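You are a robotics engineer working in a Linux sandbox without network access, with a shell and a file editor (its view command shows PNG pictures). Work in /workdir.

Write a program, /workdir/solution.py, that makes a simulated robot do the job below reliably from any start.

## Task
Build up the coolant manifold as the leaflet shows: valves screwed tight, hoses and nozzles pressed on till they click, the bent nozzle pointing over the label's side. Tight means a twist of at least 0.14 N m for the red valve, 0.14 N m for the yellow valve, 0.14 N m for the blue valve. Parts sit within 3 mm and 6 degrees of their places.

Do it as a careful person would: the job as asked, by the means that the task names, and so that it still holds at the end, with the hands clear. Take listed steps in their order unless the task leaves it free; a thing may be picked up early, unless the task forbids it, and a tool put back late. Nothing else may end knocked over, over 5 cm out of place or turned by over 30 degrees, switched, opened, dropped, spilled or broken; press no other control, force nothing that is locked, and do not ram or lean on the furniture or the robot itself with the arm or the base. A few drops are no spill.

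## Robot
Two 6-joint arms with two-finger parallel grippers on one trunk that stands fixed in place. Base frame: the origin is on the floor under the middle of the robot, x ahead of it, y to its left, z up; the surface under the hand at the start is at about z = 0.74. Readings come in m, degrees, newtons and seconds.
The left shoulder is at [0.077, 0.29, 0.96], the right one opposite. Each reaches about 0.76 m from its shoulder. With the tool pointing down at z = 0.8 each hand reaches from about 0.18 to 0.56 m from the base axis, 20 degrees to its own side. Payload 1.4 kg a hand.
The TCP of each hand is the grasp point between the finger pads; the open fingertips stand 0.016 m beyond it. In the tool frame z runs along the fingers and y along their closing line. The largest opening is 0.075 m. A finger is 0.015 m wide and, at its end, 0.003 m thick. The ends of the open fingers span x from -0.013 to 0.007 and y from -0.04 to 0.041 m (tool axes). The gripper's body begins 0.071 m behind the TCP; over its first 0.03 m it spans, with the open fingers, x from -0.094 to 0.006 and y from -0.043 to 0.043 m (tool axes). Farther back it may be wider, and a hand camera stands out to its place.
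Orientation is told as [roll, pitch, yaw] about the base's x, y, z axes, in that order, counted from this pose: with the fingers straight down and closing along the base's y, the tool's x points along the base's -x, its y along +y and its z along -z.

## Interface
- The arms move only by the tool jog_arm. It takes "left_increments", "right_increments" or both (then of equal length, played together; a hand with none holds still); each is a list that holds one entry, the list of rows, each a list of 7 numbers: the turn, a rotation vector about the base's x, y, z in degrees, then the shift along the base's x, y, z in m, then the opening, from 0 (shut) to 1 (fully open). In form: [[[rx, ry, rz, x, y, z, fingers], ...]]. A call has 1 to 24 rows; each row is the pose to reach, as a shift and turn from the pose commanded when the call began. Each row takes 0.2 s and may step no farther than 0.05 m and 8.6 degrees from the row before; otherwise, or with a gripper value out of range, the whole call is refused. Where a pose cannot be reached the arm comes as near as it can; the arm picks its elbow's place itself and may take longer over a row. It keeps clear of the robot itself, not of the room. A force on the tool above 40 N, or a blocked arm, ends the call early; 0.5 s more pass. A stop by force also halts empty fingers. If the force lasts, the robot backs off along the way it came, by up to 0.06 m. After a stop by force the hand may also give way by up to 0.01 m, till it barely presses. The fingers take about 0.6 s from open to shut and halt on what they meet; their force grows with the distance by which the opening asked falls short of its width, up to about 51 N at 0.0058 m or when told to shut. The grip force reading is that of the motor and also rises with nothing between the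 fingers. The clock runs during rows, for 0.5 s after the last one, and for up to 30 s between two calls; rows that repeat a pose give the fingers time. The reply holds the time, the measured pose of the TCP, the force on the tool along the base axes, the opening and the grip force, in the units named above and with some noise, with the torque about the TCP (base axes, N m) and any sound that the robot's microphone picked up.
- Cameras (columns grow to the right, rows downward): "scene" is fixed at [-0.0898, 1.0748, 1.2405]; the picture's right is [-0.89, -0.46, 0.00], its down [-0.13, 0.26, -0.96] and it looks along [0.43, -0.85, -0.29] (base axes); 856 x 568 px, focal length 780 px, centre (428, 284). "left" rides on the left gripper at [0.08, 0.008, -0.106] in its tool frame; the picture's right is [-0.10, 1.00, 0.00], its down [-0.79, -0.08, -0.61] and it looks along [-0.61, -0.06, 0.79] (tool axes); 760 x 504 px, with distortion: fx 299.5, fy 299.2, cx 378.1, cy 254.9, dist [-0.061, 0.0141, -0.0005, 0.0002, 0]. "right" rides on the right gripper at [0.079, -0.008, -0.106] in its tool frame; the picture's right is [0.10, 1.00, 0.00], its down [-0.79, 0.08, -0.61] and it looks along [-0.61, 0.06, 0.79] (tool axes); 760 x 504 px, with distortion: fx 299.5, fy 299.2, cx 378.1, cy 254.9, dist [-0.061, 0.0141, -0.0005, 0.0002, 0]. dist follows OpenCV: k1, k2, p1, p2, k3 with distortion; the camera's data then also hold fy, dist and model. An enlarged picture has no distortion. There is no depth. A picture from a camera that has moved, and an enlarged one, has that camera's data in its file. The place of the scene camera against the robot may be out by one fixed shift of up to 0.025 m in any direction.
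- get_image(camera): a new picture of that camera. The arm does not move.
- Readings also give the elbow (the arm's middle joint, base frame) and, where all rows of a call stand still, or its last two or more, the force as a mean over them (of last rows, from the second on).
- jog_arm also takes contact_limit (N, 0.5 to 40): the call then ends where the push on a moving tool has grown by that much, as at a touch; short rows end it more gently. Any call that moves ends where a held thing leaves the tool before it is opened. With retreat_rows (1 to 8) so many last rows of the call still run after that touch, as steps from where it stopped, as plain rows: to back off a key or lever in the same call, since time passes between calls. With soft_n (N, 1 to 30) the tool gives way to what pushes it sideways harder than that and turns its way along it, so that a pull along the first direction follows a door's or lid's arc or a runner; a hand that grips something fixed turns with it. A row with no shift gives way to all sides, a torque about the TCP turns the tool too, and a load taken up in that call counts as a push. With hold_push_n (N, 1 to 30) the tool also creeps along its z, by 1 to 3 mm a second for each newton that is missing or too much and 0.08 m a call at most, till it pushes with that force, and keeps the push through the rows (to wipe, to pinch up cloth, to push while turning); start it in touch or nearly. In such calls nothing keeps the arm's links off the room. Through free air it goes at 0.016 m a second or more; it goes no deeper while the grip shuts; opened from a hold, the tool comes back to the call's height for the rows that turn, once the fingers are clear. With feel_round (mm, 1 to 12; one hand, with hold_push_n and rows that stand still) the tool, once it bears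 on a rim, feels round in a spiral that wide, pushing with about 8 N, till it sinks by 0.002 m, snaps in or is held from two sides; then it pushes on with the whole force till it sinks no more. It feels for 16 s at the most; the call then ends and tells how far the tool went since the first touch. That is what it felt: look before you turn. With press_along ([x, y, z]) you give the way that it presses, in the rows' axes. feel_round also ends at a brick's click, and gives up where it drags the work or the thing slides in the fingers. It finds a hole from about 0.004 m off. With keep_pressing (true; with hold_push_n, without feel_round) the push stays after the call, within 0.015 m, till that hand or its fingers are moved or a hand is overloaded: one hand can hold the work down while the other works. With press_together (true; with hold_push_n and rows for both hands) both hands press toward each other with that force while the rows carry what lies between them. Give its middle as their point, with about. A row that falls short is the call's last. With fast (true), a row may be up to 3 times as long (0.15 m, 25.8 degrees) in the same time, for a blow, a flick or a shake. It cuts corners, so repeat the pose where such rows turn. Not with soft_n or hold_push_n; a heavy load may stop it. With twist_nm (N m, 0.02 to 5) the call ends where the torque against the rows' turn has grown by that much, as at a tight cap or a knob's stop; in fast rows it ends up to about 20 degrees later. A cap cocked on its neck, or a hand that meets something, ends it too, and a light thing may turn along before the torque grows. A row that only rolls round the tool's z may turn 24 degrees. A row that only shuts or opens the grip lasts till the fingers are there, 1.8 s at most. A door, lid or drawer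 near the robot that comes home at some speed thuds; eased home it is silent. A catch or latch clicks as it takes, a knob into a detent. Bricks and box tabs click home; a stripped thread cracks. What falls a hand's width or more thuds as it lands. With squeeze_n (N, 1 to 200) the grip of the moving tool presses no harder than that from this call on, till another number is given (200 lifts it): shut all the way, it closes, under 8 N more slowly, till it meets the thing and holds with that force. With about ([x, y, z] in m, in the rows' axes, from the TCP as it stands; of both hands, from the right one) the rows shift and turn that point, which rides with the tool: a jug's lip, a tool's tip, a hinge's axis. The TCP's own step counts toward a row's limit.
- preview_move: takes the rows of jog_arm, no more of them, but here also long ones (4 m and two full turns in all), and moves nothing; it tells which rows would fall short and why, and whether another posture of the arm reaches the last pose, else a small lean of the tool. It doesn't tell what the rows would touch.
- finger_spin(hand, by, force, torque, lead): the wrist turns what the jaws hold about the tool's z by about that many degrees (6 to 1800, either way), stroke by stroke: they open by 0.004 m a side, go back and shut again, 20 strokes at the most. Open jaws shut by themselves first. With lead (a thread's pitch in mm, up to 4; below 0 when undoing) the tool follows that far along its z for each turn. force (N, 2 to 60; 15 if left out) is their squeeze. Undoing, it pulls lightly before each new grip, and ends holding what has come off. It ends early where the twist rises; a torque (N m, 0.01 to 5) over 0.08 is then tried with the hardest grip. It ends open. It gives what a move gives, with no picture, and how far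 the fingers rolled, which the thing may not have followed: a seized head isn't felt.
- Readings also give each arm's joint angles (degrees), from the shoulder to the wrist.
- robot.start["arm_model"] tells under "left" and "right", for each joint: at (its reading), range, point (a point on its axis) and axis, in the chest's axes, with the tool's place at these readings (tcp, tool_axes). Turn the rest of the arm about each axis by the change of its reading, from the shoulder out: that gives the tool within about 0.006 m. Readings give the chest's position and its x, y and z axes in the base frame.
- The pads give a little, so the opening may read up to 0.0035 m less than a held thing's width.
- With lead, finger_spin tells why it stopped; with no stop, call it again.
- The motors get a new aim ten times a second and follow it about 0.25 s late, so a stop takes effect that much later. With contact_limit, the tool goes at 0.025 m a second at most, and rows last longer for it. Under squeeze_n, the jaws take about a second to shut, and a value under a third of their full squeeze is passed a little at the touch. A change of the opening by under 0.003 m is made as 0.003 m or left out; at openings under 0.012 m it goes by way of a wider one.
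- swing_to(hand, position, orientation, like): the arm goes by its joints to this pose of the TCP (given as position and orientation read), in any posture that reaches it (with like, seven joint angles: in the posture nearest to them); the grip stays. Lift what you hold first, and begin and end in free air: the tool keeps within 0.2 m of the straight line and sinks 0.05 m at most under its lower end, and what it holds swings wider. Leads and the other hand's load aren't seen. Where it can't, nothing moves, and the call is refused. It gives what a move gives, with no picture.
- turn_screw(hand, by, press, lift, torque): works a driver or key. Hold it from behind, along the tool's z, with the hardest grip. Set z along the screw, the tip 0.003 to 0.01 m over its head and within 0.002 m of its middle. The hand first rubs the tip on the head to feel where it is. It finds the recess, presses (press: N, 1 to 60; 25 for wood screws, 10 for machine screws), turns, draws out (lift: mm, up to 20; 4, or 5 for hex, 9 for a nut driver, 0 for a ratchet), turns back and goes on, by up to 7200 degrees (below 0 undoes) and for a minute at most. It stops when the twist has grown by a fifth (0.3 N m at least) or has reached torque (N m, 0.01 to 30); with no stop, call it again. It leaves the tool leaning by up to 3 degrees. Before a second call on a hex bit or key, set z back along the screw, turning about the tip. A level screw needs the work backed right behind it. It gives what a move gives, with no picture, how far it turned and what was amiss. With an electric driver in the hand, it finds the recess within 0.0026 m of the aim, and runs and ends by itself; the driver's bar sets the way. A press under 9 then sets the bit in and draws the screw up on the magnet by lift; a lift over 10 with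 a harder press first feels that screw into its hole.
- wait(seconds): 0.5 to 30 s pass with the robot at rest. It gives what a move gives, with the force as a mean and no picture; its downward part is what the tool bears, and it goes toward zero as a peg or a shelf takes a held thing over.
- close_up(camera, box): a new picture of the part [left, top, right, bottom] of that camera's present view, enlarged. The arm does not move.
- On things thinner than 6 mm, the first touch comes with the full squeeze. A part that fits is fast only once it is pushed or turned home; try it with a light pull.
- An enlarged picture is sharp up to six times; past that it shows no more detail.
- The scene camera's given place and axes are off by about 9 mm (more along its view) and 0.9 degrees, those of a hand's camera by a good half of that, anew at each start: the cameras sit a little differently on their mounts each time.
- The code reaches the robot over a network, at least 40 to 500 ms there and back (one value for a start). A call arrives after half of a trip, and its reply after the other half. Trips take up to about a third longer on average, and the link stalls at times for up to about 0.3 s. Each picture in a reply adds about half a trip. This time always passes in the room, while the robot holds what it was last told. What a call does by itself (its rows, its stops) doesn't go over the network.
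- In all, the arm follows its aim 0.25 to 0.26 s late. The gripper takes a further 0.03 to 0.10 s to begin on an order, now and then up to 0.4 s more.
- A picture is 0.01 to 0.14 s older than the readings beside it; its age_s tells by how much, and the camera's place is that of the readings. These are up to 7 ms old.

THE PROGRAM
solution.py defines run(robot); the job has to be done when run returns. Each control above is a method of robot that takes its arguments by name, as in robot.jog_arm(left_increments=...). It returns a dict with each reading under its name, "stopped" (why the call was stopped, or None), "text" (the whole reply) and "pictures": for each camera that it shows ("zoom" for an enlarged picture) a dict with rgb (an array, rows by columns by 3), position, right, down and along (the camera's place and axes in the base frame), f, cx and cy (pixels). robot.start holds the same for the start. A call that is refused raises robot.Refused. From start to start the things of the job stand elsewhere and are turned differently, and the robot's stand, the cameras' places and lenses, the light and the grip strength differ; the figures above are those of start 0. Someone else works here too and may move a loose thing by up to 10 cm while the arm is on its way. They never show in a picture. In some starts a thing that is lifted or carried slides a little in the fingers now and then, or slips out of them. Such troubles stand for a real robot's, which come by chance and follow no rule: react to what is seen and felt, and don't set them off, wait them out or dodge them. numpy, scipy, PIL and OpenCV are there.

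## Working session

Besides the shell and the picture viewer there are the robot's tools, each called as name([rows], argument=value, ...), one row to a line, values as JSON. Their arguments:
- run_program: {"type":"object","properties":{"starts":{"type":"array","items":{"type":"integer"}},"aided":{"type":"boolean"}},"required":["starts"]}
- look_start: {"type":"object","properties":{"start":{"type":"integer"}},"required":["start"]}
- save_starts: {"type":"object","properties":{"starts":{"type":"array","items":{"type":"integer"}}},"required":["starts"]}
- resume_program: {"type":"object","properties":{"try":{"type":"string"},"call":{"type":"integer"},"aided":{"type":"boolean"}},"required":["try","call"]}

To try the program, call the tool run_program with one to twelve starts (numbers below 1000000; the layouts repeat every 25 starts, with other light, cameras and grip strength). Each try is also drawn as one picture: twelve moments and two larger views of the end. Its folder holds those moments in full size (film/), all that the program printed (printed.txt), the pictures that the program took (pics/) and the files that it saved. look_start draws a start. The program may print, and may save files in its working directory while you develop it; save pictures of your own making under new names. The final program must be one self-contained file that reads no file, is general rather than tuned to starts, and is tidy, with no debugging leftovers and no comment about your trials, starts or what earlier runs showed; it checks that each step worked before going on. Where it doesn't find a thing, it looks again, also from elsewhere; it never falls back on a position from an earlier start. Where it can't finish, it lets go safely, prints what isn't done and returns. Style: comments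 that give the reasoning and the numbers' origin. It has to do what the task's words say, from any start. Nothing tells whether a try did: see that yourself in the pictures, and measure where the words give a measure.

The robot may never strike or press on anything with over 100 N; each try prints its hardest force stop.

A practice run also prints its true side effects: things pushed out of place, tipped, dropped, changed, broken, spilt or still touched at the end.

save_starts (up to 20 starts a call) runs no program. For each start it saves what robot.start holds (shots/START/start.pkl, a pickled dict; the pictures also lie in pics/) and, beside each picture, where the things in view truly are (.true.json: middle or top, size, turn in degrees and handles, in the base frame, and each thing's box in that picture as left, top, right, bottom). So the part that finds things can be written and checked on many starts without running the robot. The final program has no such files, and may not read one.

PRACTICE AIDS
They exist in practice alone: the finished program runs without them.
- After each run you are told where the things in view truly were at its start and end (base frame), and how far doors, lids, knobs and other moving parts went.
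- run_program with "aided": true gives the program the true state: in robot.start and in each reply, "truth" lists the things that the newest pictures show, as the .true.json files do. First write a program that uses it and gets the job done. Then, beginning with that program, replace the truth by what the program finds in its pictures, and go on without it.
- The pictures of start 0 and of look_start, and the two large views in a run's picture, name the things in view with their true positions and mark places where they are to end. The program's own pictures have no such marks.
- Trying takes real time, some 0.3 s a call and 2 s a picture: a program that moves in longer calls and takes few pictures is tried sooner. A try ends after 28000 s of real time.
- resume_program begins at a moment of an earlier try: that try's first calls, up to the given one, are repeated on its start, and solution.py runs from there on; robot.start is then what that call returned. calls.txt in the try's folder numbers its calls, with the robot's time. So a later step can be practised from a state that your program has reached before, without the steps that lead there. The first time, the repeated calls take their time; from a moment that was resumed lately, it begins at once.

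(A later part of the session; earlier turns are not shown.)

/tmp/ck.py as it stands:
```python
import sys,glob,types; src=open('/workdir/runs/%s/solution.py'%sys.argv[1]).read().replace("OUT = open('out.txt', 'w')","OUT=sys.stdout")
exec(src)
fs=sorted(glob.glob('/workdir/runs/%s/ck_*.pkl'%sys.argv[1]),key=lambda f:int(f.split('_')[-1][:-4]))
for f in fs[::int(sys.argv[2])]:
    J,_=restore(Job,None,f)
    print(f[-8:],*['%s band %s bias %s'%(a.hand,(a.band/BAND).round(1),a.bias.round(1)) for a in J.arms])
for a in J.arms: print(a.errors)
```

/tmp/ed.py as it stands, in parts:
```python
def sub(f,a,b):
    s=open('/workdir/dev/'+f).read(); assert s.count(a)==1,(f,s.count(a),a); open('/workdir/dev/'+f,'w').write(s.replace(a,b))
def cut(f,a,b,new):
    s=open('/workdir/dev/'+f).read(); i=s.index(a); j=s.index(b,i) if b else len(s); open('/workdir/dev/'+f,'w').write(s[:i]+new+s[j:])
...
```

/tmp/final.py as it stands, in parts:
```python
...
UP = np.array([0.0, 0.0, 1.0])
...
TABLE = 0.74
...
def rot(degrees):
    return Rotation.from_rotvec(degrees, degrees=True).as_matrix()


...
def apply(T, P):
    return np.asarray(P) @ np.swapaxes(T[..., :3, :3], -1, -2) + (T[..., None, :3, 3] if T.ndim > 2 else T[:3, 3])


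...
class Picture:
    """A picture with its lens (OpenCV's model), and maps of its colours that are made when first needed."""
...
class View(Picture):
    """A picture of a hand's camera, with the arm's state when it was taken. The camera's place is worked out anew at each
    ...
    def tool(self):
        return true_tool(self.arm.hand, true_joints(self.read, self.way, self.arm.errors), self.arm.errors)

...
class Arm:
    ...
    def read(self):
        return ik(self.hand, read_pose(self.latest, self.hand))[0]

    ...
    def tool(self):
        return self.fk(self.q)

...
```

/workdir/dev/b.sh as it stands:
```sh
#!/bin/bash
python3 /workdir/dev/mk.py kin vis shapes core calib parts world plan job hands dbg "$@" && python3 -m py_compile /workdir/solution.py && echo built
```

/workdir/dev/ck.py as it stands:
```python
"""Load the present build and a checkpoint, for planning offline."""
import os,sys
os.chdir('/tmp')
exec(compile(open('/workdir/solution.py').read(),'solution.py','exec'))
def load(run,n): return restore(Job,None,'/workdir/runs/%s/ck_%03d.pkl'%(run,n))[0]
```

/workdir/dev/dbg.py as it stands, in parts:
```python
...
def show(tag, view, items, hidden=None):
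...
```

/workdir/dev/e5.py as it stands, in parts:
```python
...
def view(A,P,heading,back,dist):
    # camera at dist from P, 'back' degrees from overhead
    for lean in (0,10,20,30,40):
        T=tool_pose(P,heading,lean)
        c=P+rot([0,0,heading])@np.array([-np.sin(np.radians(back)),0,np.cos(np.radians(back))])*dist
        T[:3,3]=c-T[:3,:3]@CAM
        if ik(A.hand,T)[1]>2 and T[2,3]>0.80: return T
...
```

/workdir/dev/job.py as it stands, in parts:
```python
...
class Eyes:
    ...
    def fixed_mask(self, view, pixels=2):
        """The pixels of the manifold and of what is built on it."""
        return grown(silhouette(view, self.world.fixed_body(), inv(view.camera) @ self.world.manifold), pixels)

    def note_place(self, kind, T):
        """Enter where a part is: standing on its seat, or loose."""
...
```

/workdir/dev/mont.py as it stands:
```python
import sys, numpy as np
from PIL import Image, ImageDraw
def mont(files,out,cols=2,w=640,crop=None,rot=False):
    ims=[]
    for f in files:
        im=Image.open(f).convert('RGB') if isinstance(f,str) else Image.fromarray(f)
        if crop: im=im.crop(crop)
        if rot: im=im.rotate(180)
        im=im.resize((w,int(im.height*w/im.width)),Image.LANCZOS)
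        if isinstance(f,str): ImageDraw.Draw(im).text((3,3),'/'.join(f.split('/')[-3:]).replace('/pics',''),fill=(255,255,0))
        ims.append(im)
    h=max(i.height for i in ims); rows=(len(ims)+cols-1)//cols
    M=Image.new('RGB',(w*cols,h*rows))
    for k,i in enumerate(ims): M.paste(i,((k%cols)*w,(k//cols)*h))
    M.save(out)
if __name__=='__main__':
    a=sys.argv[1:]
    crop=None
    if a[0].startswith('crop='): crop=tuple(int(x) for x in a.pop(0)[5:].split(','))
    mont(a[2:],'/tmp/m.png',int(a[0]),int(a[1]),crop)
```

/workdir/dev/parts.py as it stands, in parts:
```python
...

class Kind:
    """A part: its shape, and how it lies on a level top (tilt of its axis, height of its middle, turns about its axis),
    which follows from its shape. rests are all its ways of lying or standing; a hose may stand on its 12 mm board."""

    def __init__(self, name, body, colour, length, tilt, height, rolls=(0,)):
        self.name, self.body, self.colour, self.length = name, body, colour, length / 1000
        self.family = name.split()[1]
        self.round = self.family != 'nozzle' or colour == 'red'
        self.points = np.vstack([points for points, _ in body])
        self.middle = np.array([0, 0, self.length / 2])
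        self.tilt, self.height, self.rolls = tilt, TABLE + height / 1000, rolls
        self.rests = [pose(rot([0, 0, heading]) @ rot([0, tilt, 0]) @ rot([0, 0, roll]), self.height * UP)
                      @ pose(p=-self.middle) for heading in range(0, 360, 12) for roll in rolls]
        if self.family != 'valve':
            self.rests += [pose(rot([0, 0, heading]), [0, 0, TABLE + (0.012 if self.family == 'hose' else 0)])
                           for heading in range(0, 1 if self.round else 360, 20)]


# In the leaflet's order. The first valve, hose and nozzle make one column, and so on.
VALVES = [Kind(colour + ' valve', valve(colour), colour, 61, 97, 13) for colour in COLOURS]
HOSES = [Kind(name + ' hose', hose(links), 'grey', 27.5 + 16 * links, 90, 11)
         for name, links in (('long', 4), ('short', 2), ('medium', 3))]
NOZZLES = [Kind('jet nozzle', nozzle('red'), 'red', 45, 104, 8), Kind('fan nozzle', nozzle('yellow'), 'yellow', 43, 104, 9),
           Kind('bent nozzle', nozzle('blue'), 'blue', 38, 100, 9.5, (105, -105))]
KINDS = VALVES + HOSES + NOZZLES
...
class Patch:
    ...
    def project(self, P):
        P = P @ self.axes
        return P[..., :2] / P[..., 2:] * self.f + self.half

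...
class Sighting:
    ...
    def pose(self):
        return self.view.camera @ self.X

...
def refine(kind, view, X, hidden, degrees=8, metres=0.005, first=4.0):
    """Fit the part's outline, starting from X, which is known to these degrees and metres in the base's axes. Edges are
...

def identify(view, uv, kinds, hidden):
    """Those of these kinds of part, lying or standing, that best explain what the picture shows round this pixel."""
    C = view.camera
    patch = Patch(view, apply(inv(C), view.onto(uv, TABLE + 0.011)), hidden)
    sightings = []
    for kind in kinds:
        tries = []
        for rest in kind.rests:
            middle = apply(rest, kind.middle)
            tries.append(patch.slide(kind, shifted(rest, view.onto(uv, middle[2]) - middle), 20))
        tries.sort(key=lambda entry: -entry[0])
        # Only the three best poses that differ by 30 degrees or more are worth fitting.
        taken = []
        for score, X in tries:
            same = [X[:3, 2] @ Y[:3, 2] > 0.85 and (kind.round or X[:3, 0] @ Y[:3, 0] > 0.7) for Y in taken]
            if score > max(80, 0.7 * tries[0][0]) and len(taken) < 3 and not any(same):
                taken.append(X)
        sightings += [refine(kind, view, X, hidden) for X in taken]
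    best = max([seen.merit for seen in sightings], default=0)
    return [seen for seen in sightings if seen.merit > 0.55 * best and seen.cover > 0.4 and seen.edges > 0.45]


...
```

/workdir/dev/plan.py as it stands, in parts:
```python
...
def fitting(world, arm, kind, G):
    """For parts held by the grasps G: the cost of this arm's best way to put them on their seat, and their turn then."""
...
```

```bash
cd /workdir/dev; cat world.py shapes.py; cat dbg.py
```

```text
from parts import *
#BEGIN

# ---- What stands on the bench, and ways round it -------------------------------------------------------------------------

def solid(x, y, z, radius=0.0):
    """A box (ranges in mm) whose sides are grown by radius; with no extent in x and y it is a cylinder."""
    low, high = np.array([x, y, z], float).T / 1000
    return pose(p=(low + high) / 2), (high - low) / 2, radius / 1000


def cylinder(z0, z1, radius, y=0.0):
    return solid((0, 0), (y, y), (z0, z1), radius)


def solids_of(kind, T):
    """A few simple solids that enclose a part at T."""
    length = kind.length * 1000
    own = {'valve': [cylinder(9, 23, 13.9), cylinder(23, 49, 12.2), cylinder(0, 61, 7)],
           'hose': [cylinder(0, length - 16, 11), cylinder(0, length, 7)],
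           'nozzle': [cylinder(0, 17, 11), cylinder(0, length, 6.5)]}[kind.family]
    if not kind.round:
        blade, spout = solid((0, 0), (-13, 13), (27, 43), 3), solid((-18, 0), (0, 0), (25, 34), 4)
        own.append(blade if kind.colour == 'yellow' else spout)
    return [(T @ frame, half, radius) for frame, half, radius in own]


MANIFOLD_SOLIDS = ([solid((-19.5, 19.5), (-105, 105), (-20, BLOCK_TOP)), solid((-23.5, 23.5), (-129, 129), (-20, 3)),
                    solid((-15, 15), (-123, 123), (-20, 6)), solid((-8, 8), (-113, -105), (-20, 22))]
                   + [cylinder(0, RING_TOP, RING_RADIUS, port[1] * 1000) for port in PORTS.values()])
# The robot's own stand, in the base frame.
STAND = solid((-300, 165), (-500, 500), (0, 900))


def signed(a, b):
    """The distance to a corner's solid from the distances to its two faces; below zero inside."""
    return np.hypot(np.maximum(a, 0), np.maximum(b, 0)) + np.minimum(np.maximum(a, b), 0)


def distance_to(solids, P):
    nearest = np.full(P.shape[:-1], 1.0)
    for frame, half, radius in solids:
        d = np.abs((P - frame[:3, 3]) @ frame[:3, :3]) - half
        across = signed(d[..., 0], d[..., 1]) - radius
        nearest = np.minimum(nearest, signed(across, d[..., 2]))
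    return nearest


def finger_thickness(back):
    """In mm, this many mm behind the tip."""
    return 3.5 + 0.2 * back + 0.0015 * back ** 2


def hand_balls(gap):
    """The hand as balls (x, y, z, radius) in the tool frame: points on the fingers' faces, then the gripper's body, its
    motor, and the camera on its stalk. The sizes are the task's, filled in from pictures of the hand."""
    balls = []
    for back in (0, 7, 15, 24, 35, 50, 70, 87):
        for x in np.linspace(6, np.interp(back, [0, 35, 70], [-11, -42, -94]), 3 + back // 15):
            for out in (0, finger_thickness(back)):
                balls += [(x, side * (gap * 500 + out), 16 - back, 0) for side in (-1, 1)]
    balls += [(x, y, -86, 18) for x in (-80, -44, -8) for y in (-30, 0, 30)]
    balls += [(-44, 0, -125, 42), (-44, 0, -175, 42), (20, 0, -122, 13), (50, 0, -118, 13), (85, 0, -112, 21)]
    return np.array(balls) / 1000


def padded(balls):
    """The body of the hand and the camera get a berth 6 mm wider than the fingers, whose place is better known."""
    return balls + np.outer(0.006 * ramp(-balls[:, 2], 0.0, 0.09), [0, 0, 0, 1])


def wrist_balls(hand, T):
    """The wrist as balls in the base frame, for tool poses T: its tilt motor stands 88 mm out from the hand's axis."""
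    centre = T[..., :3, 3] + T[..., :3, :3] @ WRIST_IN_TOOL
    across = unit(np.cross(UP, centre - SHOULDER[hand]))
    out = unit(np.cross(T[..., :3, 2], across))
    back = np.cross(out, across)
    places = [centre + a * out + b * back for a, b in ((0.042, 0), (0.068, 0), (0.02, 0.07))]
    return np.stack(places, -2), np.array([0.042, 0.042, 0.054])


class Clutter:
    """A height map of all that stands on the bench and is neither the manifold nor a part."""
    CELL, CORNER, SHAPE = 0.0025, np.array([0.15, -0.7]), (320, 560)
    LEVELS = np.r_[0.016, 0.024, np.arange(0.035, 0.3, 0.03)]

    def __init__(self):
        self.grid = self.CORNER + self.CELL * np.stack(np.indices(self.SHAPE), -1)
        self.votes = np.zeros(self.SHAPE + (4,), np.float32)
        self.distances = None

    def add(self, view, known):
        """Enter a picture's votes for each cell: free, taken, wood, paper. A cell is taken where the picture shows no bench
        both at its foot and 10 mm over it; known pixels don't vote, and steep views count most."""
        C = view.camera
        paper = ((view.map('wood') < 0.5) & (view.smooth.min(2) > 1.15 * view.bench_level)).astype(np.float32)
        free, usable = 0, 1
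        for height in (0.001, 0.011):
            P = apply(inv(C), np.concatenate([self.grid, np.full(self.SHAPE + (1,), TABLE + height)], -1))
            uv = view.project(P)
            inside = view.inside(uv, 2) & (P[..., 2] > 0.55 * norm(P, axis=-1))
            free = np.maximum(free, inside * (sample(view.map('bench'), uv) > 0.5))
            usable = usable * inside * (sample(known, uv) == 0)
        usable = np.maximum(usable, free)
        steep = usable * ((C[2, 3] - TABLE) / norm(P, axis=-1)) ** 4
        taken = 1 - free
        votes = 2 * free, taken, taken * sample(view.map('wood'), uv), taken * sample(paper, uv)
        self.votes += np.stack(votes, -1) * steep[..., None]
        self.distances = None

    def forget(self, points):
        """Clear the cells under a part that was taken for clutter before it was found."""
        mask = np.zeros(self.SHAPE, np.uint8)
        draw(mask, ((points[:, :2] - self.CORNER) / self.CELL)[:, ::-1])
        self.votes[(grown(mask, 4) > 0) & (self.votes[..., 2] < 0.5 * self.votes[..., 1])] = 0
        self.distances = None

    def heights(self):
        """Heights go by the stuff: 16 mm for the wooden holders and 35 mm for anything else, and 8 mm more well inside
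        an outline, where pegs may stand. Paper at the back is a leaflet on its stand, which rises away at 55 degrees."""
        free, taken, wood, paper = np.moveaxis(self.votes, -1, 0)
        filled = cv2.morphologyEx((taken > free).astype(np.uint8), cv2.MORPH_OPEN, np.ones((3, 3), np.uint8))

        def share(votes):
            return cv2.blur(votes * filled, (9, 9)) / (cv2.blur(taken * filled, (9, 9)) + 1e-9)

        heights = np.where(share(wood) > 0.3, 0.016, 0.035) * filled
        heights[cv2.distanceTransform(filled, cv2.DIST_L2, 5) * self.CELL > 0.022] += 0.008
        sheet = cv2.morphologyEx((filled * share(paper) > 0.3).astype(np.uint8), cv2.MORPH_OPEN, np.ones((9, 9), np.uint8))
        sheet[self.grid[..., 0] < 0.5] = 0
        behind = np.maximum.accumulate(grown(sheet, 4) & filled, 0)
        return np.maximum(heights, np.minimum(1.4 * self.CELL * behind.cumsum(0), 0.29))

    def distance(self, P):
        """From points to the nearest clutter, which is taken as a stack of slabs with their tops at LEVELS."""
        if self.distances is None:
            heights = self.heights()
            self.distances = np.stack([cv2.distanceTransform((heights <= below).astype(np.uint8), cv2.DIST_L2, 5)
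                                       for below in np.r_[0, self.LEVELS[:-1] + 1e-4]], -1) * self.CELL - self.CELL
        cell = np.clip(np.round((P[..., :2] - self.CORNER) / self.CELL), 0, np.array(self.SHAPE) - 1).astype(int)
        across = np.minimum(self.distances[cell[..., 0], cell[..., 1]], 1)
        over = (P[..., 2:] - TABLE - self.LEVELS).astype(np.float32)
        return np.where((across > 0) & (over > 0), np.hypot(across, over), np.maximum(across, over)).min(-1)


class World:
    """Where everything is. A part is loose (with its pose in the base frame), placed on its seat but not yet done, or built
    (both with their pose in the manifold's frame). blocked holds the tool poses that an arm could not get to."""

    def __init__(self, calibration):
        self.calibration, self.clutter = calibration, Clutter()
        self.loose, self.placed, self.built, self.blocked = {}, {}, {}, []

    @property
    def manifold(self):
        return self.calibration.manifold

    def supposing(self, loose=(), built=()):
        """The same world with some parts put elsewhere or fitted."""
        other = copy.copy(self)
        other.built = {**self.built, **dict(built)}
        other.loose = {kind: T for kind, T in {**self.loose, **dict(loose)}.items() if kind not in other.built}
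        return other

    def fixed_body(self):
        """The manifold with all that is built on it."""
        return MANIFOLD + [piece for kind, T in self.built.items() for piece in placed(kind.body, T)]

    def solids(self, without=()):
        M = self.manifold
        things = [(kind, M @ T) for kind, T in {**self.built, **self.placed}.items()] + list(self.loose.items())
        return ([STAND] + [(M @ frame, half, radius) for frame, half, radius in MANIFOLD_SOLIDS]
                + [piece for kind, T in things if kind not in without for piece in solids_of(kind, T)])

    def distance(self, P, without=()):
        """From points to the nearest thing on the bench, but for these kinds of part; it is true up to 0.08 m."""
        nearest = np.minimum(self.clutter.distance(P), 0.11)
        flat, out = P.reshape(-1, 3), nearest.reshape(-1)
        for piece in self.solids(without):
            reach = np.abs(piece[0][:3, :3]) @ (piece[1] + [piece[2], piece[2], 0]) + 0.08
            close = np.nonzero((np.abs(flat - piece[0][:3, 3]) < reach).all(1))[0]
            out[close] = np.minimum(out[close], distance_to([piece], flat[close]))
        return nearest

    def clearance(self, arm, T, balls, without=(), floor=True):
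        """The least room round the wrist and these balls of the hand, for each tool pose."""
        wrist, radii = wrist_balls(arm.hand, T)
        P = np.concatenate([apply(T, balls[:, :3]), wrist], -2)
        nearest = self.distance(P, without)
        return ((np.minimum(nearest, P[..., 2] - TABLE) if floor else nearest) - np.r_[balls[:, 3], radii]).min(-1)

    def rise(self, arm, q, balls):
        """Joint angles straight up from q, every 20 mm, till the hand has 40 mm of room. Nothing on the bench overhangs, so
        this is the safe way out from among things, and in. A far-stretched arm draws in as it rises."""
        T = arm.fk(q)
        Q = np.array([q] + [arm.joints(shifted(T, up * UP), elbow=min(q[2], 45)) for up in np.arange(0.02, 0.25, 0.02)])
        return list(Q[:np.minimum(self.clearance(arm, arm.fk(Q), balls), 0.04).argmax() + 1])

    def spare(self, arm, route, balls):
        """How much more room a route has than it needs: 35 mm, as a fast arm cuts corners, but less near its ends."""
        T = arm.fk(subdivide(arm.hand, route, 0.015, 6))
        room = self.clearance(arm, T, balls)
        gone = np.r_[0, np.cumsum(norm(np.diff(T[:, :3, 3], axis=0), axis=1))]
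        needed = np.minimum(0.035, np.minimum(0.7 * room[0] + 0.25 * gone, 0.7 * room[-1] + 0.25 * (gone[-1] - gone)))
        return (room - needed)[1:-1].min(initial=1.0)

    def route(self, arm, goal, balls):
        """Joint waypoints to the goal: straight there if that is short and free, else up, across by the lowest free way,
        and down. The arm trails by a quarter of a second, so it stands for two rows before it goes down."""
        if near(arm.tool, arm.fk(goal), 0.06, 45) and self.spare(arm, [arm.q, goal], balls) >= 0:
            return [goal]
        up, down = self.rise(arm, arm.q, balls), self.rise(arm, goal, balls)[::-1]
        # The ways across: level, with the shoulder ever more raised, and at last by way of a high, drawn-in posture.
        a, b, lift, high = up[-1], down[0], np.array([0, -1.0, 0, 0, 0, 0]), np.array([0, -10, 95, 20, 0, 0])
        ways = [[]] + [[(a + b) / 2 + angle * lift] for angle in (8, 16, 26)]
        ways += [[a + first * lift, b + last * lift]
                 for first, last in ((8, 8), (4, 18), (18, 4), (18, 18), (30, 30), (45, 45))]
        ways += [[high + keep * (a - high), high + keep * (b - high)]
                 for keep in ([1, 0, 0, 0, 1, 1], [1, 0, 0, 1, 1, 1], [1, 0.5, 0.5, 0.5, 1, 1])]
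        best = -np.inf, []
        for way in ways:
            best = max(best, (self.spare(arm, [a, *way, b], balls), way), key=lambda entry: entry[0])
            if best[0] >= 0:
                break
        return up[1:] + best[1] + [b] * 2 * (len(down) > 1) + down
from vis import *
#BEGIN

# ---- Shapes --------------------------------------------------------------------------------------------------------------

# All sizes here (mm) are measured in enlarged pictures of the things. The manifold's frame has its origin on the bench
# under the middle port, and y along the row of ports toward the red one. Its label is on the side of -x. A part's frame has
# its origin at the end that goes on first, and z along its axis.
COLOURS = ('red', 'yellow', 'blue')
PORT_SPACING, RING_RADIUS, BLOCK_TOP, RING_TOP = 75.0, 15.8, 28.0, 39.7
SPOUT_HEIGHT, SPOUT_LENGTH = 29.6, 21.6
PORTS = {colour: np.array([0, k * PORT_SPACING, RING_TOP]) / 1000 for colour, k in zip(COLOURS, (1, 0, -1))}
RINGS = [(lathe([(BLOCK_TOP, RING_RADIUS), (RING_TOP - 1, RING_RADIUS), (RING_TOP, RING_RADIUS - 1)])
          + port * [1, 1, 0], colour) for colour, port in PORTS.items()]
# The rings, the block, its base plate and the inlet.
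MANIFOLD = RINGS + [(block([-19.5, 19.5], [-105, 105], [0, BLOCK_TOP]), None),
                    (block([-23.5, 23.5], [-129, 129], [0, 3]), None), (block([-8, 8], [-113, -105], [6, 22]), None)]


def ball(top):
    """The ball of 14 mm on which the next part's socket sits, with its flat top at this height."""
    profile = (12, 5), (9.5, 6.5), (7, 7), (5, 7), (2.5, 6.2), (1, 5.27), (0, 3.9)
    return lathe([(top - below, radius) for below, radius in profile])


def valve(colour):
    """From below: thread, brass nut, coloured body with a collar, and ball."""
    return [(lathe([(0, 4.9), (2.5, 4.9)]), 'brass'), (lathe([(2.5, 5.7), (9, 5.7)]), None),
            (lathe([(9, 13), (10, 13.9), (22, 13.9), (23, 13)]), 'brass'),
            (lathe([(23, 11), (47, 11), (49, 9)]), colour), (lathe([(31.3, 12.4), (38.5, 12.4)]), colour),
            (ball(61), colour)]


def hose(links):
    """A socket, so many links of 16 mm, and a ball."""
    body = [(lathe([(0, 10.2), (0.7, 11), (12, 11), (16.3, 6.4)]), 'grey')]
    for z in 16 * np.arange(1, links + 1):
        body.append((lathe([(z, 10.4), (z + 1, 11), (z + 7.8, 11), (z + 15.8, 6.7)]), 'grey'))
    return body + [(ball(27.5 + 16 * links), 'grey')]


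def nozzle(colour):
    """A socket with a cone (red), a blade along y (yellow) or a spout along -x (blue). So at a turn of 0 in the manifold's
    frame, both of the last point as the leaflet shows."""
    body = [lathe([(0, 10.3), (0.7, 11), (12.1, 11)]), lathe([(12.1, 10.45), (15, 10.45), (20.8, 6.8)])]
    if colour == 'red':
        body += [lathe([(20.8, 6.8), (44.5, 2.85)])]
    elif colour == 'yellow':
        body += [np.vstack([block([-3.1, 3.1], [-5.4, 5.4], [20.8]), block([-3.3, 3.3], [-15.7, 15.7], [39.7, 41.8]),
                            block([-2.7, 2.7], [-15.1, 15.1], [42.4])])]
    else:
        body += [lathe([(20.8, 6.85), (35.6, 6.85), (37.9, 4.4)]),
                 apply(pose(rot([0, -90, 0]), SPOUT_HEIGHT / 1000 * UP), lathe([(3, 5.55), (SPOUT_LENGTH, 3.4)]))]
    return [(points, colour) for points in body]


def finger(side, gap, grow):
    """One finger in the tool frame: a triangular plate, flat inside, thickening toward its root."""
    inner = gap * 500 - grow
    return np.vstack([block([x0 - grow, 6 + grow], [side * inner, side * (inner + thick + 2 * grow)], [z])
                      for x0, thick, z in ((-6, 3, 16 + grow), (-94, 30, -71))])


def gripper(gap, grow):
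    """What the hand hides from its own camera, grown by so many mm; the spans are those that the task gives."""
    return [(finger(side, gap, grow), None) for side in (-1, 1)] + [(block([-94, 8], [-50, 50], [-100, -66]), None)]
#BEGIN
import os, sys, io, traceback, pickle, time
np.set_printoptions(precision=2, suppress=True, linewidth=200)
OUT = open('out.txt', 'w'); STATE = dict(n=0, t=0.0, pics=0)
def note(*a):
    print('[%d %.0fs]' % (STATE['n'], STATE['t']), *a, file=OUT); OUT.flush()
def show(tag, view, items, hidden=None):
    img = view.rgb.astype('u1').copy()
    if hidden is not None:
        img[cv2.morphologyEx(hidden, cv2.MORPH_GRADIENT, np.ones((2, 2), 'u1')) > 0] = (255, 255, 255)
    for body, X in items: overlay(view, body, X, hidden, img)
    cv2.putText(img, '%d %s' % (STATE['n'], tag), (8, 24), 0, 0.8, (255, 255, 0), 2)
    cv2.imwrite('v%03d_%s.jpg' % (STATE['n'], tag), img[..., ::-1])
    pickle.dump(dict(hand=view.arm.hand, gap=view.gap, way=view.way, read=view.read, jpg=cv2.imencode('.jpg', view.rgb.astype('u1'), [cv2.IMWRITE_JPEG_QUALITY, 97])[1], f=view.f, centre=view.centre, dist=view.dist,
                     items=[X for _, X in items], errors=view.arm.errors), open('d%03d_%s.pkl' % (STATE['n'], tag), 'wb'))
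def peek(arm, tag):
    if not STATE.get('peek') or tag in ('bears', 'lifted'): return
    c = arm.robot.start['pictures'].get('scene') or STATE['scene']
    P = apply(inv(camera_pose(c)), arm.tool[:3, 3]); u, v = P[:2] / P[2] * c['f'] + [c['cx'], c['cy']]
    a = arm.robot.close_up(camera='scene', box=[int(u - 71), int(v - 52), int(u + 71), int(v + 42)])['pictures']['zoom']['rgb']
    b = arm.look(arm.tool[None, :3, 3], 0.035).rgb.astype('u1')
    img = np.hstack([cv2.resize(a, (760, 504)), cv2.resize(b, (760, 504))]); cv2.putText(img, '%d %s' % (STATE['n'], tag), (8, 24), 0, 0.8, (255, 255, 0), 2)
    cv2.imwrite('p%03d_%s.jpg' % (STATE['n'], tag), img[..., ::-1])
def lag(arm, command, reply):
    d = departure(fk(arm.hand, arm.read)[0], fk(arm.hand, command)[0])
    print(STATE['n'], arm.hand, round(1000 * np.linalg.norm(d[3:]), 1), round(np.degrees(np.linalg.norm(d[:3])), 1), int(bool(reply['stopped'])), *(command - arm.read).round(2), *arm.read.round(1), file=LAGS); LAGS.flush()
LAGS = open('lags.txt', 'w')
class Rec:
    def __init__(s, robot): s.robot, s.start, s.Refused = robot, robot.start, robot.Refused; s.log = open('replies.txt', 'w')
    def __getattr__(s, name):
        f = getattr(s.robot, name)
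        def g(**k):
            r = f(**k)
            if name != 'preview_move': STATE['n'] += 1
            STATE['t'] = r.get('time', STATE['t'])
            print('###', STATE['n'], name, {a: b for a, b in k.items() if 'increments' not in a}, '\n', r.get('text'), file=s.log); s.log.flush()
            return r
        return g
class P(pickle.Pickler):
    def persistent_id(s, o):
        if isinstance(o, Kind): return ('kind', KINDS.index(o))
        if isinstance(o, np.ndarray) and o.ndim == 3 and o.shape == (320, 560, 4) and os.path.exists('votes.npy') and STATE.get('votes') == float(o.sum()): return ('votes', os.path.abspath('votes.npy'))
        if isinstance(o, Rec): return ('robot', 0)
        if isinstance(o, np.ndarray) and o.ndim == 3 and o.size > 300000 and o.shape[2] != 4: return ('none', 0)
def checkpoint(job, name, **extra):
    import gzip
    if not os.path.exists('votes.npy'): np.save('votes.npy', job.world.clutter.votes); STATE['votes'] = float(job.world.clutter.votes.sum())
    d, job.world.clutter.distances = job.world.clutter.distances, None
    with gzip.open('ck_%s.pkl' % name, 'wb', 1) as f:
        P(f).dump(dict(state=dict(STATE), job=job.__dict__, **extra))
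    job.world.clutter.distances = d
def restore(cls, robot, path):
    class U(pickle.Unpickler):
        def persistent_load(s, i): return KINDS[i[1]] if i[0] == 'kind' else robot if i[0] == 'robot' else np.load(os.path.dirname(path) + '/votes.npy') if i[0] == 'votes' else None
        def find_class(s, m, n): return globals()[n] if n in globals() and not m.startswith(('numpy', 'builtins')) else super().find_class(m, n)
    import gzip
    d = U(gzip.open(path, 'rb')).load(); STATE.update(d.pop('state'))
    job = cls.__new__(cls); job.__dict__.update(d.pop('job'))
    job.world.clutter.distances = None; job.world.clutter.grid = Clutter().grid
    return job, d
import types
_m = types.ModuleType('devsol'); sys.modules['devsol'] = _m
for _n, _c in list(globals().items()):
    if isinstance(_c, type) and _c.__module__ == __name__: _c.__module__ = 'devsol'; setattr(_m, _n, _c)
real_run = run
def run(robot):
    try: go(Rec(robot))
    except Exception: note(traceback.format_exc())
```

```bash
cd /workdir/dev; cat off.py | head -60; cat y2.py; cat resume.txt; cat y6.py | head -40; sed -n 1,239p vis.py | grep -n "def \|class "
```

```text
import sys,glob,os; sys.path.insert(0,'/workdir/dev')
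from calib import *
from mont import mont
from lay import truth
np.set_printoptions(precision=1,suppress=True,linewidth=200)
class FakeRobot:
    def __reduce__(s): return (dict,())
def view_of(arms,d):
    a=[a for a in arms if a.hand==d['hand']][0]; v=View.__new__(View)
    Picture.__init__(v,dict(rgb=cv2.imdecode(d['jpg'],1),f=d['f'][0],fy=d['f'][1],cx=d['centre'][0]+.5,cy=d['centre'][1]+.5,dist=d['dist']),a.cast)
    v.arm,v.gap,v.way,v.read=a,d['gap'],d['way'],d['read']; return v
def load(folder):
    L=pickle.load(open(folder+'/log.pkl','rb')); R=FakeRobot(); R.start=L['start']
    arms=[Arm(R,h,dict(R.start)) for h in SIDE]
    return arms,[(t,view_of(arms,d)) for t,d in L['log']]
def survey_dir(s): return [d for d in sorted(glob.glob(f'/workdir/runs/02[0-9]_start{s}')+glob.glob(f'/workdir/runs/019_start{s}')+glob.glob(f'/workdir/runs/0[34][09]_start{100+s}')) if os.path.exists(d+'/log.pkl')][0]
def calibrated(s,tips=True):
    arms,V=load(survey_dir(s)); cal=Calibration(arms); bad=[]
    for a in arms:
        if tips: a.tips=find_tips([v for t,v in V if t=='wide' and v.arm is a])
    for t,v in V:
        f=find_rings(v)
        if f: cal.add(v,*f)
        elif t=='zoom': bad.append(v)
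    return arms,cal,V,bad
def resume(robot):
    t=robot.start['time']; path=None
    for run_ in open('/workdir/dev/resume.txt').read().split():
        for line in open('/workdir/runs/%s/calls.txt'%run_):
            w=line.split()
            if w[0].isdigit() and abs(float(w[1])-t)<0.11 and os.path.exists('/workdir/runs/%s/ck_%03d.pkl'%(run_,int(w[0]))): path='/workdir/runs/%s/ck_%03d.pkl'%(run_,int(w[0]))
    note('resume',t,path)
    J=restore(Job,robot,path)[0]; J.world.__dict__.setdefault('blocked',[]); J.__dict__.setdefault('missed',dict.fromkeys(KINDS,0)); J.__dict__.setdefault('vain',dict.fromkeys(KINDS,0)); return J
def truth(arm,name):
    r=arm.robot.get_image(camera=arm.hand)
    t=r.get('truth'); t=t.get('things',t) if isinstance(t,dict) else t
    note('   TRUTH',[(x['centre'],x['yaw'],x.get('tilt')) for x in t if name in x['name']])
def go(robot):
    if robot.start['time']>1: J=resume(robot)
    else: J=Job(robot); J.survey(); checkpoint(J,'%03d'%STATE['n']); import resource; note('rss',resource.getrusage(resource.RUSAGE_SELF).ru_maxrss//1024)
    try: J.build()
    finally: J.wind_up()
060_start610 060_start613 056_start409 060_start604
def resume(robot):
    t=robot.start['time']; path=None
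    for run_ in open('/workdir/dev/resume.txt').read().split():
        for line in open('/workdir/runs/%s/calls.txt'%run_):
            w=line.split()
            if w[0].isdigit() and abs(float(w[1])-t)<0.11 and os.path.exists('/workdir/runs/%s/ck_%03d.pkl'%(run_,int(w[0]))): path='/workdir/runs/%s/ck_%03d.pkl'%(run_,int(w[0]))
    note('resume',t,path)
    J=restore(Job,robot,path)[0]; J.world.__dict__.setdefault('blocked',[]); J.__dict__.setdefault('missed',dict.fromkeys(KINDS,0)); return J
def truth(arm,name):
    r=arm.robot.get_image(camera=arm.hand)
    t=r.get('truth'); t=t.get('things',t) if isinstance(t,dict) else t
    note('   TRUTH',[(x['centre'],x['yaw'],x.get('tilt')) for x in t if name in x['name']])
def go(robot):
    J=resume(robot); STATE['peek']=1
    STATE['scene']=robot.get_image(camera='scene')['pictures']['scene']; robot.start=dict(robot.start,pictures={})
    kind=next(k for k in KINDS if k not in J.world.built)
    for tries in range(4):
        try:
            if J.lost: J.search(kind)
            o=plan_any(J.world,J.arms,kind); note('any',o and o.cost, 1000*J.last_seen[kind])
            if o and o.cost<10: break
            J.drag(kind)
        except Trouble as t: note('TROUBLE',t)
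    STATE['peek']=0
    try: J.fit_part(kind)
    finally:
        for a in J.arms: J.park(a)
7:def chroma(rgb):
13:def likeness(rgb, colour, cast):
35:def colour_cast(rgb):
43:class Picture:
46:    def __init__(self, data, cast):
56:    def project(self, P):
67:    def ray(self, uv):
76:    def inside(self, uv, border=0):
79:    def map(self, colour):
85:    def bench_level(self):
90:def sample(image, uv):
95:def lathe(profile_mm, n=32):
104:def block(x, y, z):
108:def placed(body, T):
112:def draw(mask, uv, value=1):
117:def grown(mask, pixels):
121:def silhouette(picture, body, X):
131:def outline(picture, body, X, hidden):
160:def find_edges(picture, uv, normal, colours, reach, per_mm):
175:    def at(values, offset):
178:    def most(values, offsets):
202:def edge_terms(picture, body, X, hidden, reach):
215:def fit(picture, hidden, body, X, covariance, reaches, X0=None):
232:def overlay(picture,body,X,hidden=None,img=None,reach=3):
```

```bash
cd /workdir/dev; python3 - <<'E'
exec(open('/tmp/ed.py').read())
cut('parts.py',"class Kind:","# In the leaflet's order.",'''class Kind:
    """A part: its shape, and how it lies on a level top (tilt of its axis, height of its middle, turns about its axis),
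    which follows from its shape. rests are all its ways of lying or standing; a hose may stand on its 12 mm board. props
    are ways of lying with one end or side up on something about as high as that."""

    def __init__(self, name, body, colour, length, tilt, height, rolls=(0,)):
        self.name, self.body, self.colour, self.length = name, body, colour, length / 1000
        self.family = name.split()[1]
        self.round = self.family != 'nozzle' or colour == 'red'
        self.points = np.vstack([points for points, _ in body])
        self.middle = np.array([0, 0, self.length / 2])
        self.tilt, self.height, self.rolls = tilt, TABLE + height / 1000, rolls
        self.rests = self.lying([tilt], rolls, self.height)
        if self.family != 'valve':
            self.rests += [pose(rot([0, 0, heading]), [0, 0, TABLE + (0.012 if self.family == 'hose' else 0)])
                           for heading in range(0, 1 if self.round else 360, 20)]
        self.props = self.lying((68, 90, 112), range(0, 1 if self.round else 360, 30), self.height + 0.006)

    def lying(self, tilts, rolls, height):
        return [pose(rot([0, 0, heading]) @ rot([0, tilt, 0]) @ rot([0, 0, roll]), height * UP) @ pose(p=-self.middle)
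                for heading in range(0, 360, 12) for tilt in tilts for roll in rolls]


''')
sub('parts.py','''def identify(view, uv, kinds, hidden):
    """Those of these kinds of part, lying or standing, that best explain what the picture shows round this pixel."""''',
'''def identify(view, uv, kinds, hidden, propped=False):
    """Those of these kinds of part, at rest or propped up, that best explain what the picture shows round this pixel."""''')
sub('parts.py',"for rest in kind.rests:","for rest in kind.props if propped else kind.rests:")
sub('parts.py',"# Only the three best poses that differ by 30 degrees or more are worth fitting.","# Only the few best poses that differ by 30 degrees or more are worth fitting.")
sub('parts.py',"len(taken) < 3 and","len(taken) < 3 + 4 * propped and")
sub('parts.py',"sightings += [refine(kind, view, X, hidden) for X in taken]","sightings += [refine(kind, view, X, hidden, 8 + 6 * propped) for X in taken]")
E
./b.sh y2; cat > /tmp/t1.py <<'E'
exec(open('/workdir/dev/ck.py').read())
import glob,time
def view_of(arms,d):
    a=[a for a in arms if a.hand==d['hand']][0]; v=View.__new__(View)
    Picture.__init__(v,dict(rgb=cv2.imdecode(d['jpg'],1),f=d['f'][0],fy=d['f'][1],cx=d['centre'][0]+.5,cy=d['centre'][1]+.5,dist=d['dist']),a.cast)
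    v.arm,v.gap,v.way,v.read=a,d['gap'],d['way'],d['read']; return v
E
cat > /tmp/t2.py <<'E'
exec(open('/tmp/t1.py').read())
run='068_start812'; kind=NOZZLES[1]
for n,ck in ((574,572),(580,578),(586,584),(604,602)):
    J=load(run,ck); view=view_of(J.arms,pickle.load(open(f'/workdir/runs/{run}/d{n}_sight.pkl','rb')))
    T=J.world.loose[kind]; hidden=view.hidden|J.fixed_mask(view); middle=apply(inv(view.camera)@T,kind.middle)
    t=time.time(); o=identify(view,view.project(middle),[kind],hidden,True)
    print(n,time.time()-t)
    for s in o: print('  ',s.good,np.round([s.cover,s.edges,s.merit],2),1000*s.middle,'tilt',round(np.degrees(np.arccos(s.pose[2,2]))),'blade',s.pose[:3,1],'axis',s.pose[:3,2])
    s=max(o,key=lambda s:s.merit); STATE['n']=n; show('t',view,[(kind.body,s.X)],hidden)
    J.note_place(kind,s.pose)
    for p in (plan_direct,plan_any):
        c=p(J.world,J.arms,kind); print(p.__name__,c and (c.cost,c.gap,c.arm.hand,np.degrees(np.arcsin(c.tool[2,1]))))
E
cd /tmp; python3 t2.py; python3 /workdir/dev/mont.py 2 600 /tmp/v574_t.jpg /tmp/v580_t.jpg /tmp/v586_t.jpg /tmp/v604_t.jpg
```

```text
built
574 1.1093552112579346
   True [  0.85   0.93 567.72] [ 526.44 -269.77  750.65] tilt 81 blade [ 0.25 -0.16  0.95] axis [0.06 0.99 0.15]
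   True [  0.86   0.93 572.72] [ 526.43 -269.77  750.65] tilt 81 blade [-0.25  0.16 -0.95] axis [0.06 0.99 0.15]
   True [  0.88   0.93 600.79] [ 526.44 -269.76  750.64] tilt 81 blade [ 0.25 -0.16  0.95] axis [0.06 0.99 0.15]
   True [  0.88   0.93 600.79] [ 526.44 -269.76  750.65] tilt 81 blade [-0.25  0.16 -0.95] axis [0.06 0.99 0.15]
plan_direct (np.float64(37.28844130106767), np.float64(0.036), 'right', np.float64(-35.528229337036976))
plan_any (np.float64(19.615780906466014), np.float64(0.056999999999999995), 'right', np.float64(15.631884699930042))
580 1.0465195178985596
   True [  0.86   0.93 533.71] [ 526.78 -270.36  749.45] tilt 82 blade [ 0.26 -0.15  0.95] axis [0.07 0.99 0.14]
   True [  0.86   0.93 533.71] [ 526.78 -270.36  749.45] tilt 82 blade [-0.26  0.15 -0.95] axis [0.07 0.99 0.14]
   False [  0.86   0.55 316.03] [ 528.71 -270.57  749.35] tilt 83 blade [-0.14 -0.1   0.99] axis [0.24 0.96 0.13]
   False [  0.86   0.51 302.14] [ 528.72 -270.55  749.34] tilt 83 blade [ 0.14  0.1  -0.99] axis [0.24 0.96 0.13]
   True [  0.69   0.6  298.23] [ 526.48 -270.78  750.18] tilt 79 blade [-0.8  -0.07  0.59] axis [0.05 0.98 0.19]
plan_direct (np.float64(40.111287632746766), np.float64(0.036), 'right', np.float64(-35.579320928831066))
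plan_any (np.float64(21.192133729800837), np.float64(0.056999999999999995), 'right', np.float64(15.754250471825712))
586 1.0023958683013916
   True [  0.85   0.99 611.05] [ 526.79 -269.21  750.67] tilt 81 blade [ 0.25 -0.16  0.96] axis [0.06 0.99 0.15]
   True [  0.85   0.99 611.05] [ 526.79 -269.21  750.67] tilt 81 blade [-0.25  0.16 -0.96] axis [0.06 0.99 0.15]
   True [  0.73   0.73 434.4 ] [ 525.19 -270.26  754.01] tilt 65 blade [-0.87 -0.25  0.42] axis [-0.06  0.91  0.42]
   True [  0.73   0.73 434.4 ] [ 525.19 -270.26  754.02] tilt 65 blade [ 0.87  0.25 -0.42] axis [-0.06  0.91  0.42]
   True [  0.86   0.98 610.1 ] [ 526.88 -269.09  750.51] tilt 82 blade [ 0.25 -0.15  0.96] axis [0.07 0.99 0.14]
plan_direct (np.float64(37.244572709880956), np.float64(0.036), 'right', np.float64(-35.51871272275637))
plan_any (np.float64(20.471359333713554), np.float64(0.056999999999999995), 'right', np.float64(16.321389567910778))
604 1.754751443862915
   True [  0.82   0.78 459.97] [ 527.69 -267.46  752.7 ] tilt 79 blade [ 0.17 -0.2   0.97] axis [0.02 0.98 0.2 ]
   True [  0.82   0.78 459.97] [ 527.7  -267.46  752.7 ] tilt 79 blade [-0.17  0.2  -0.97] axis [0.02 0.98 0.2 ]
   True [  0.76   0.61 350.51] [ 528.   -266.89  750.54] tilt 96 blade [0.11 0.1  0.99] axis [ 0.07  0.99 -0.11]
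   True [  0.76   0.61 350.51] [ 527.98 -266.84  750.6 ] tilt 96 blade [-0.11 -0.1  -0.99] axis [ 0.07  0.99 -0.11]
plan_direct (np.float64(33.68291353226118), np.float64(0.036), 'right', np.float64(-35.17971068442489))
plan_any (np.float64(23.45401727516167), np.float64(0.043206856587368773), 'right', np.float64(29.346920336692282))
```

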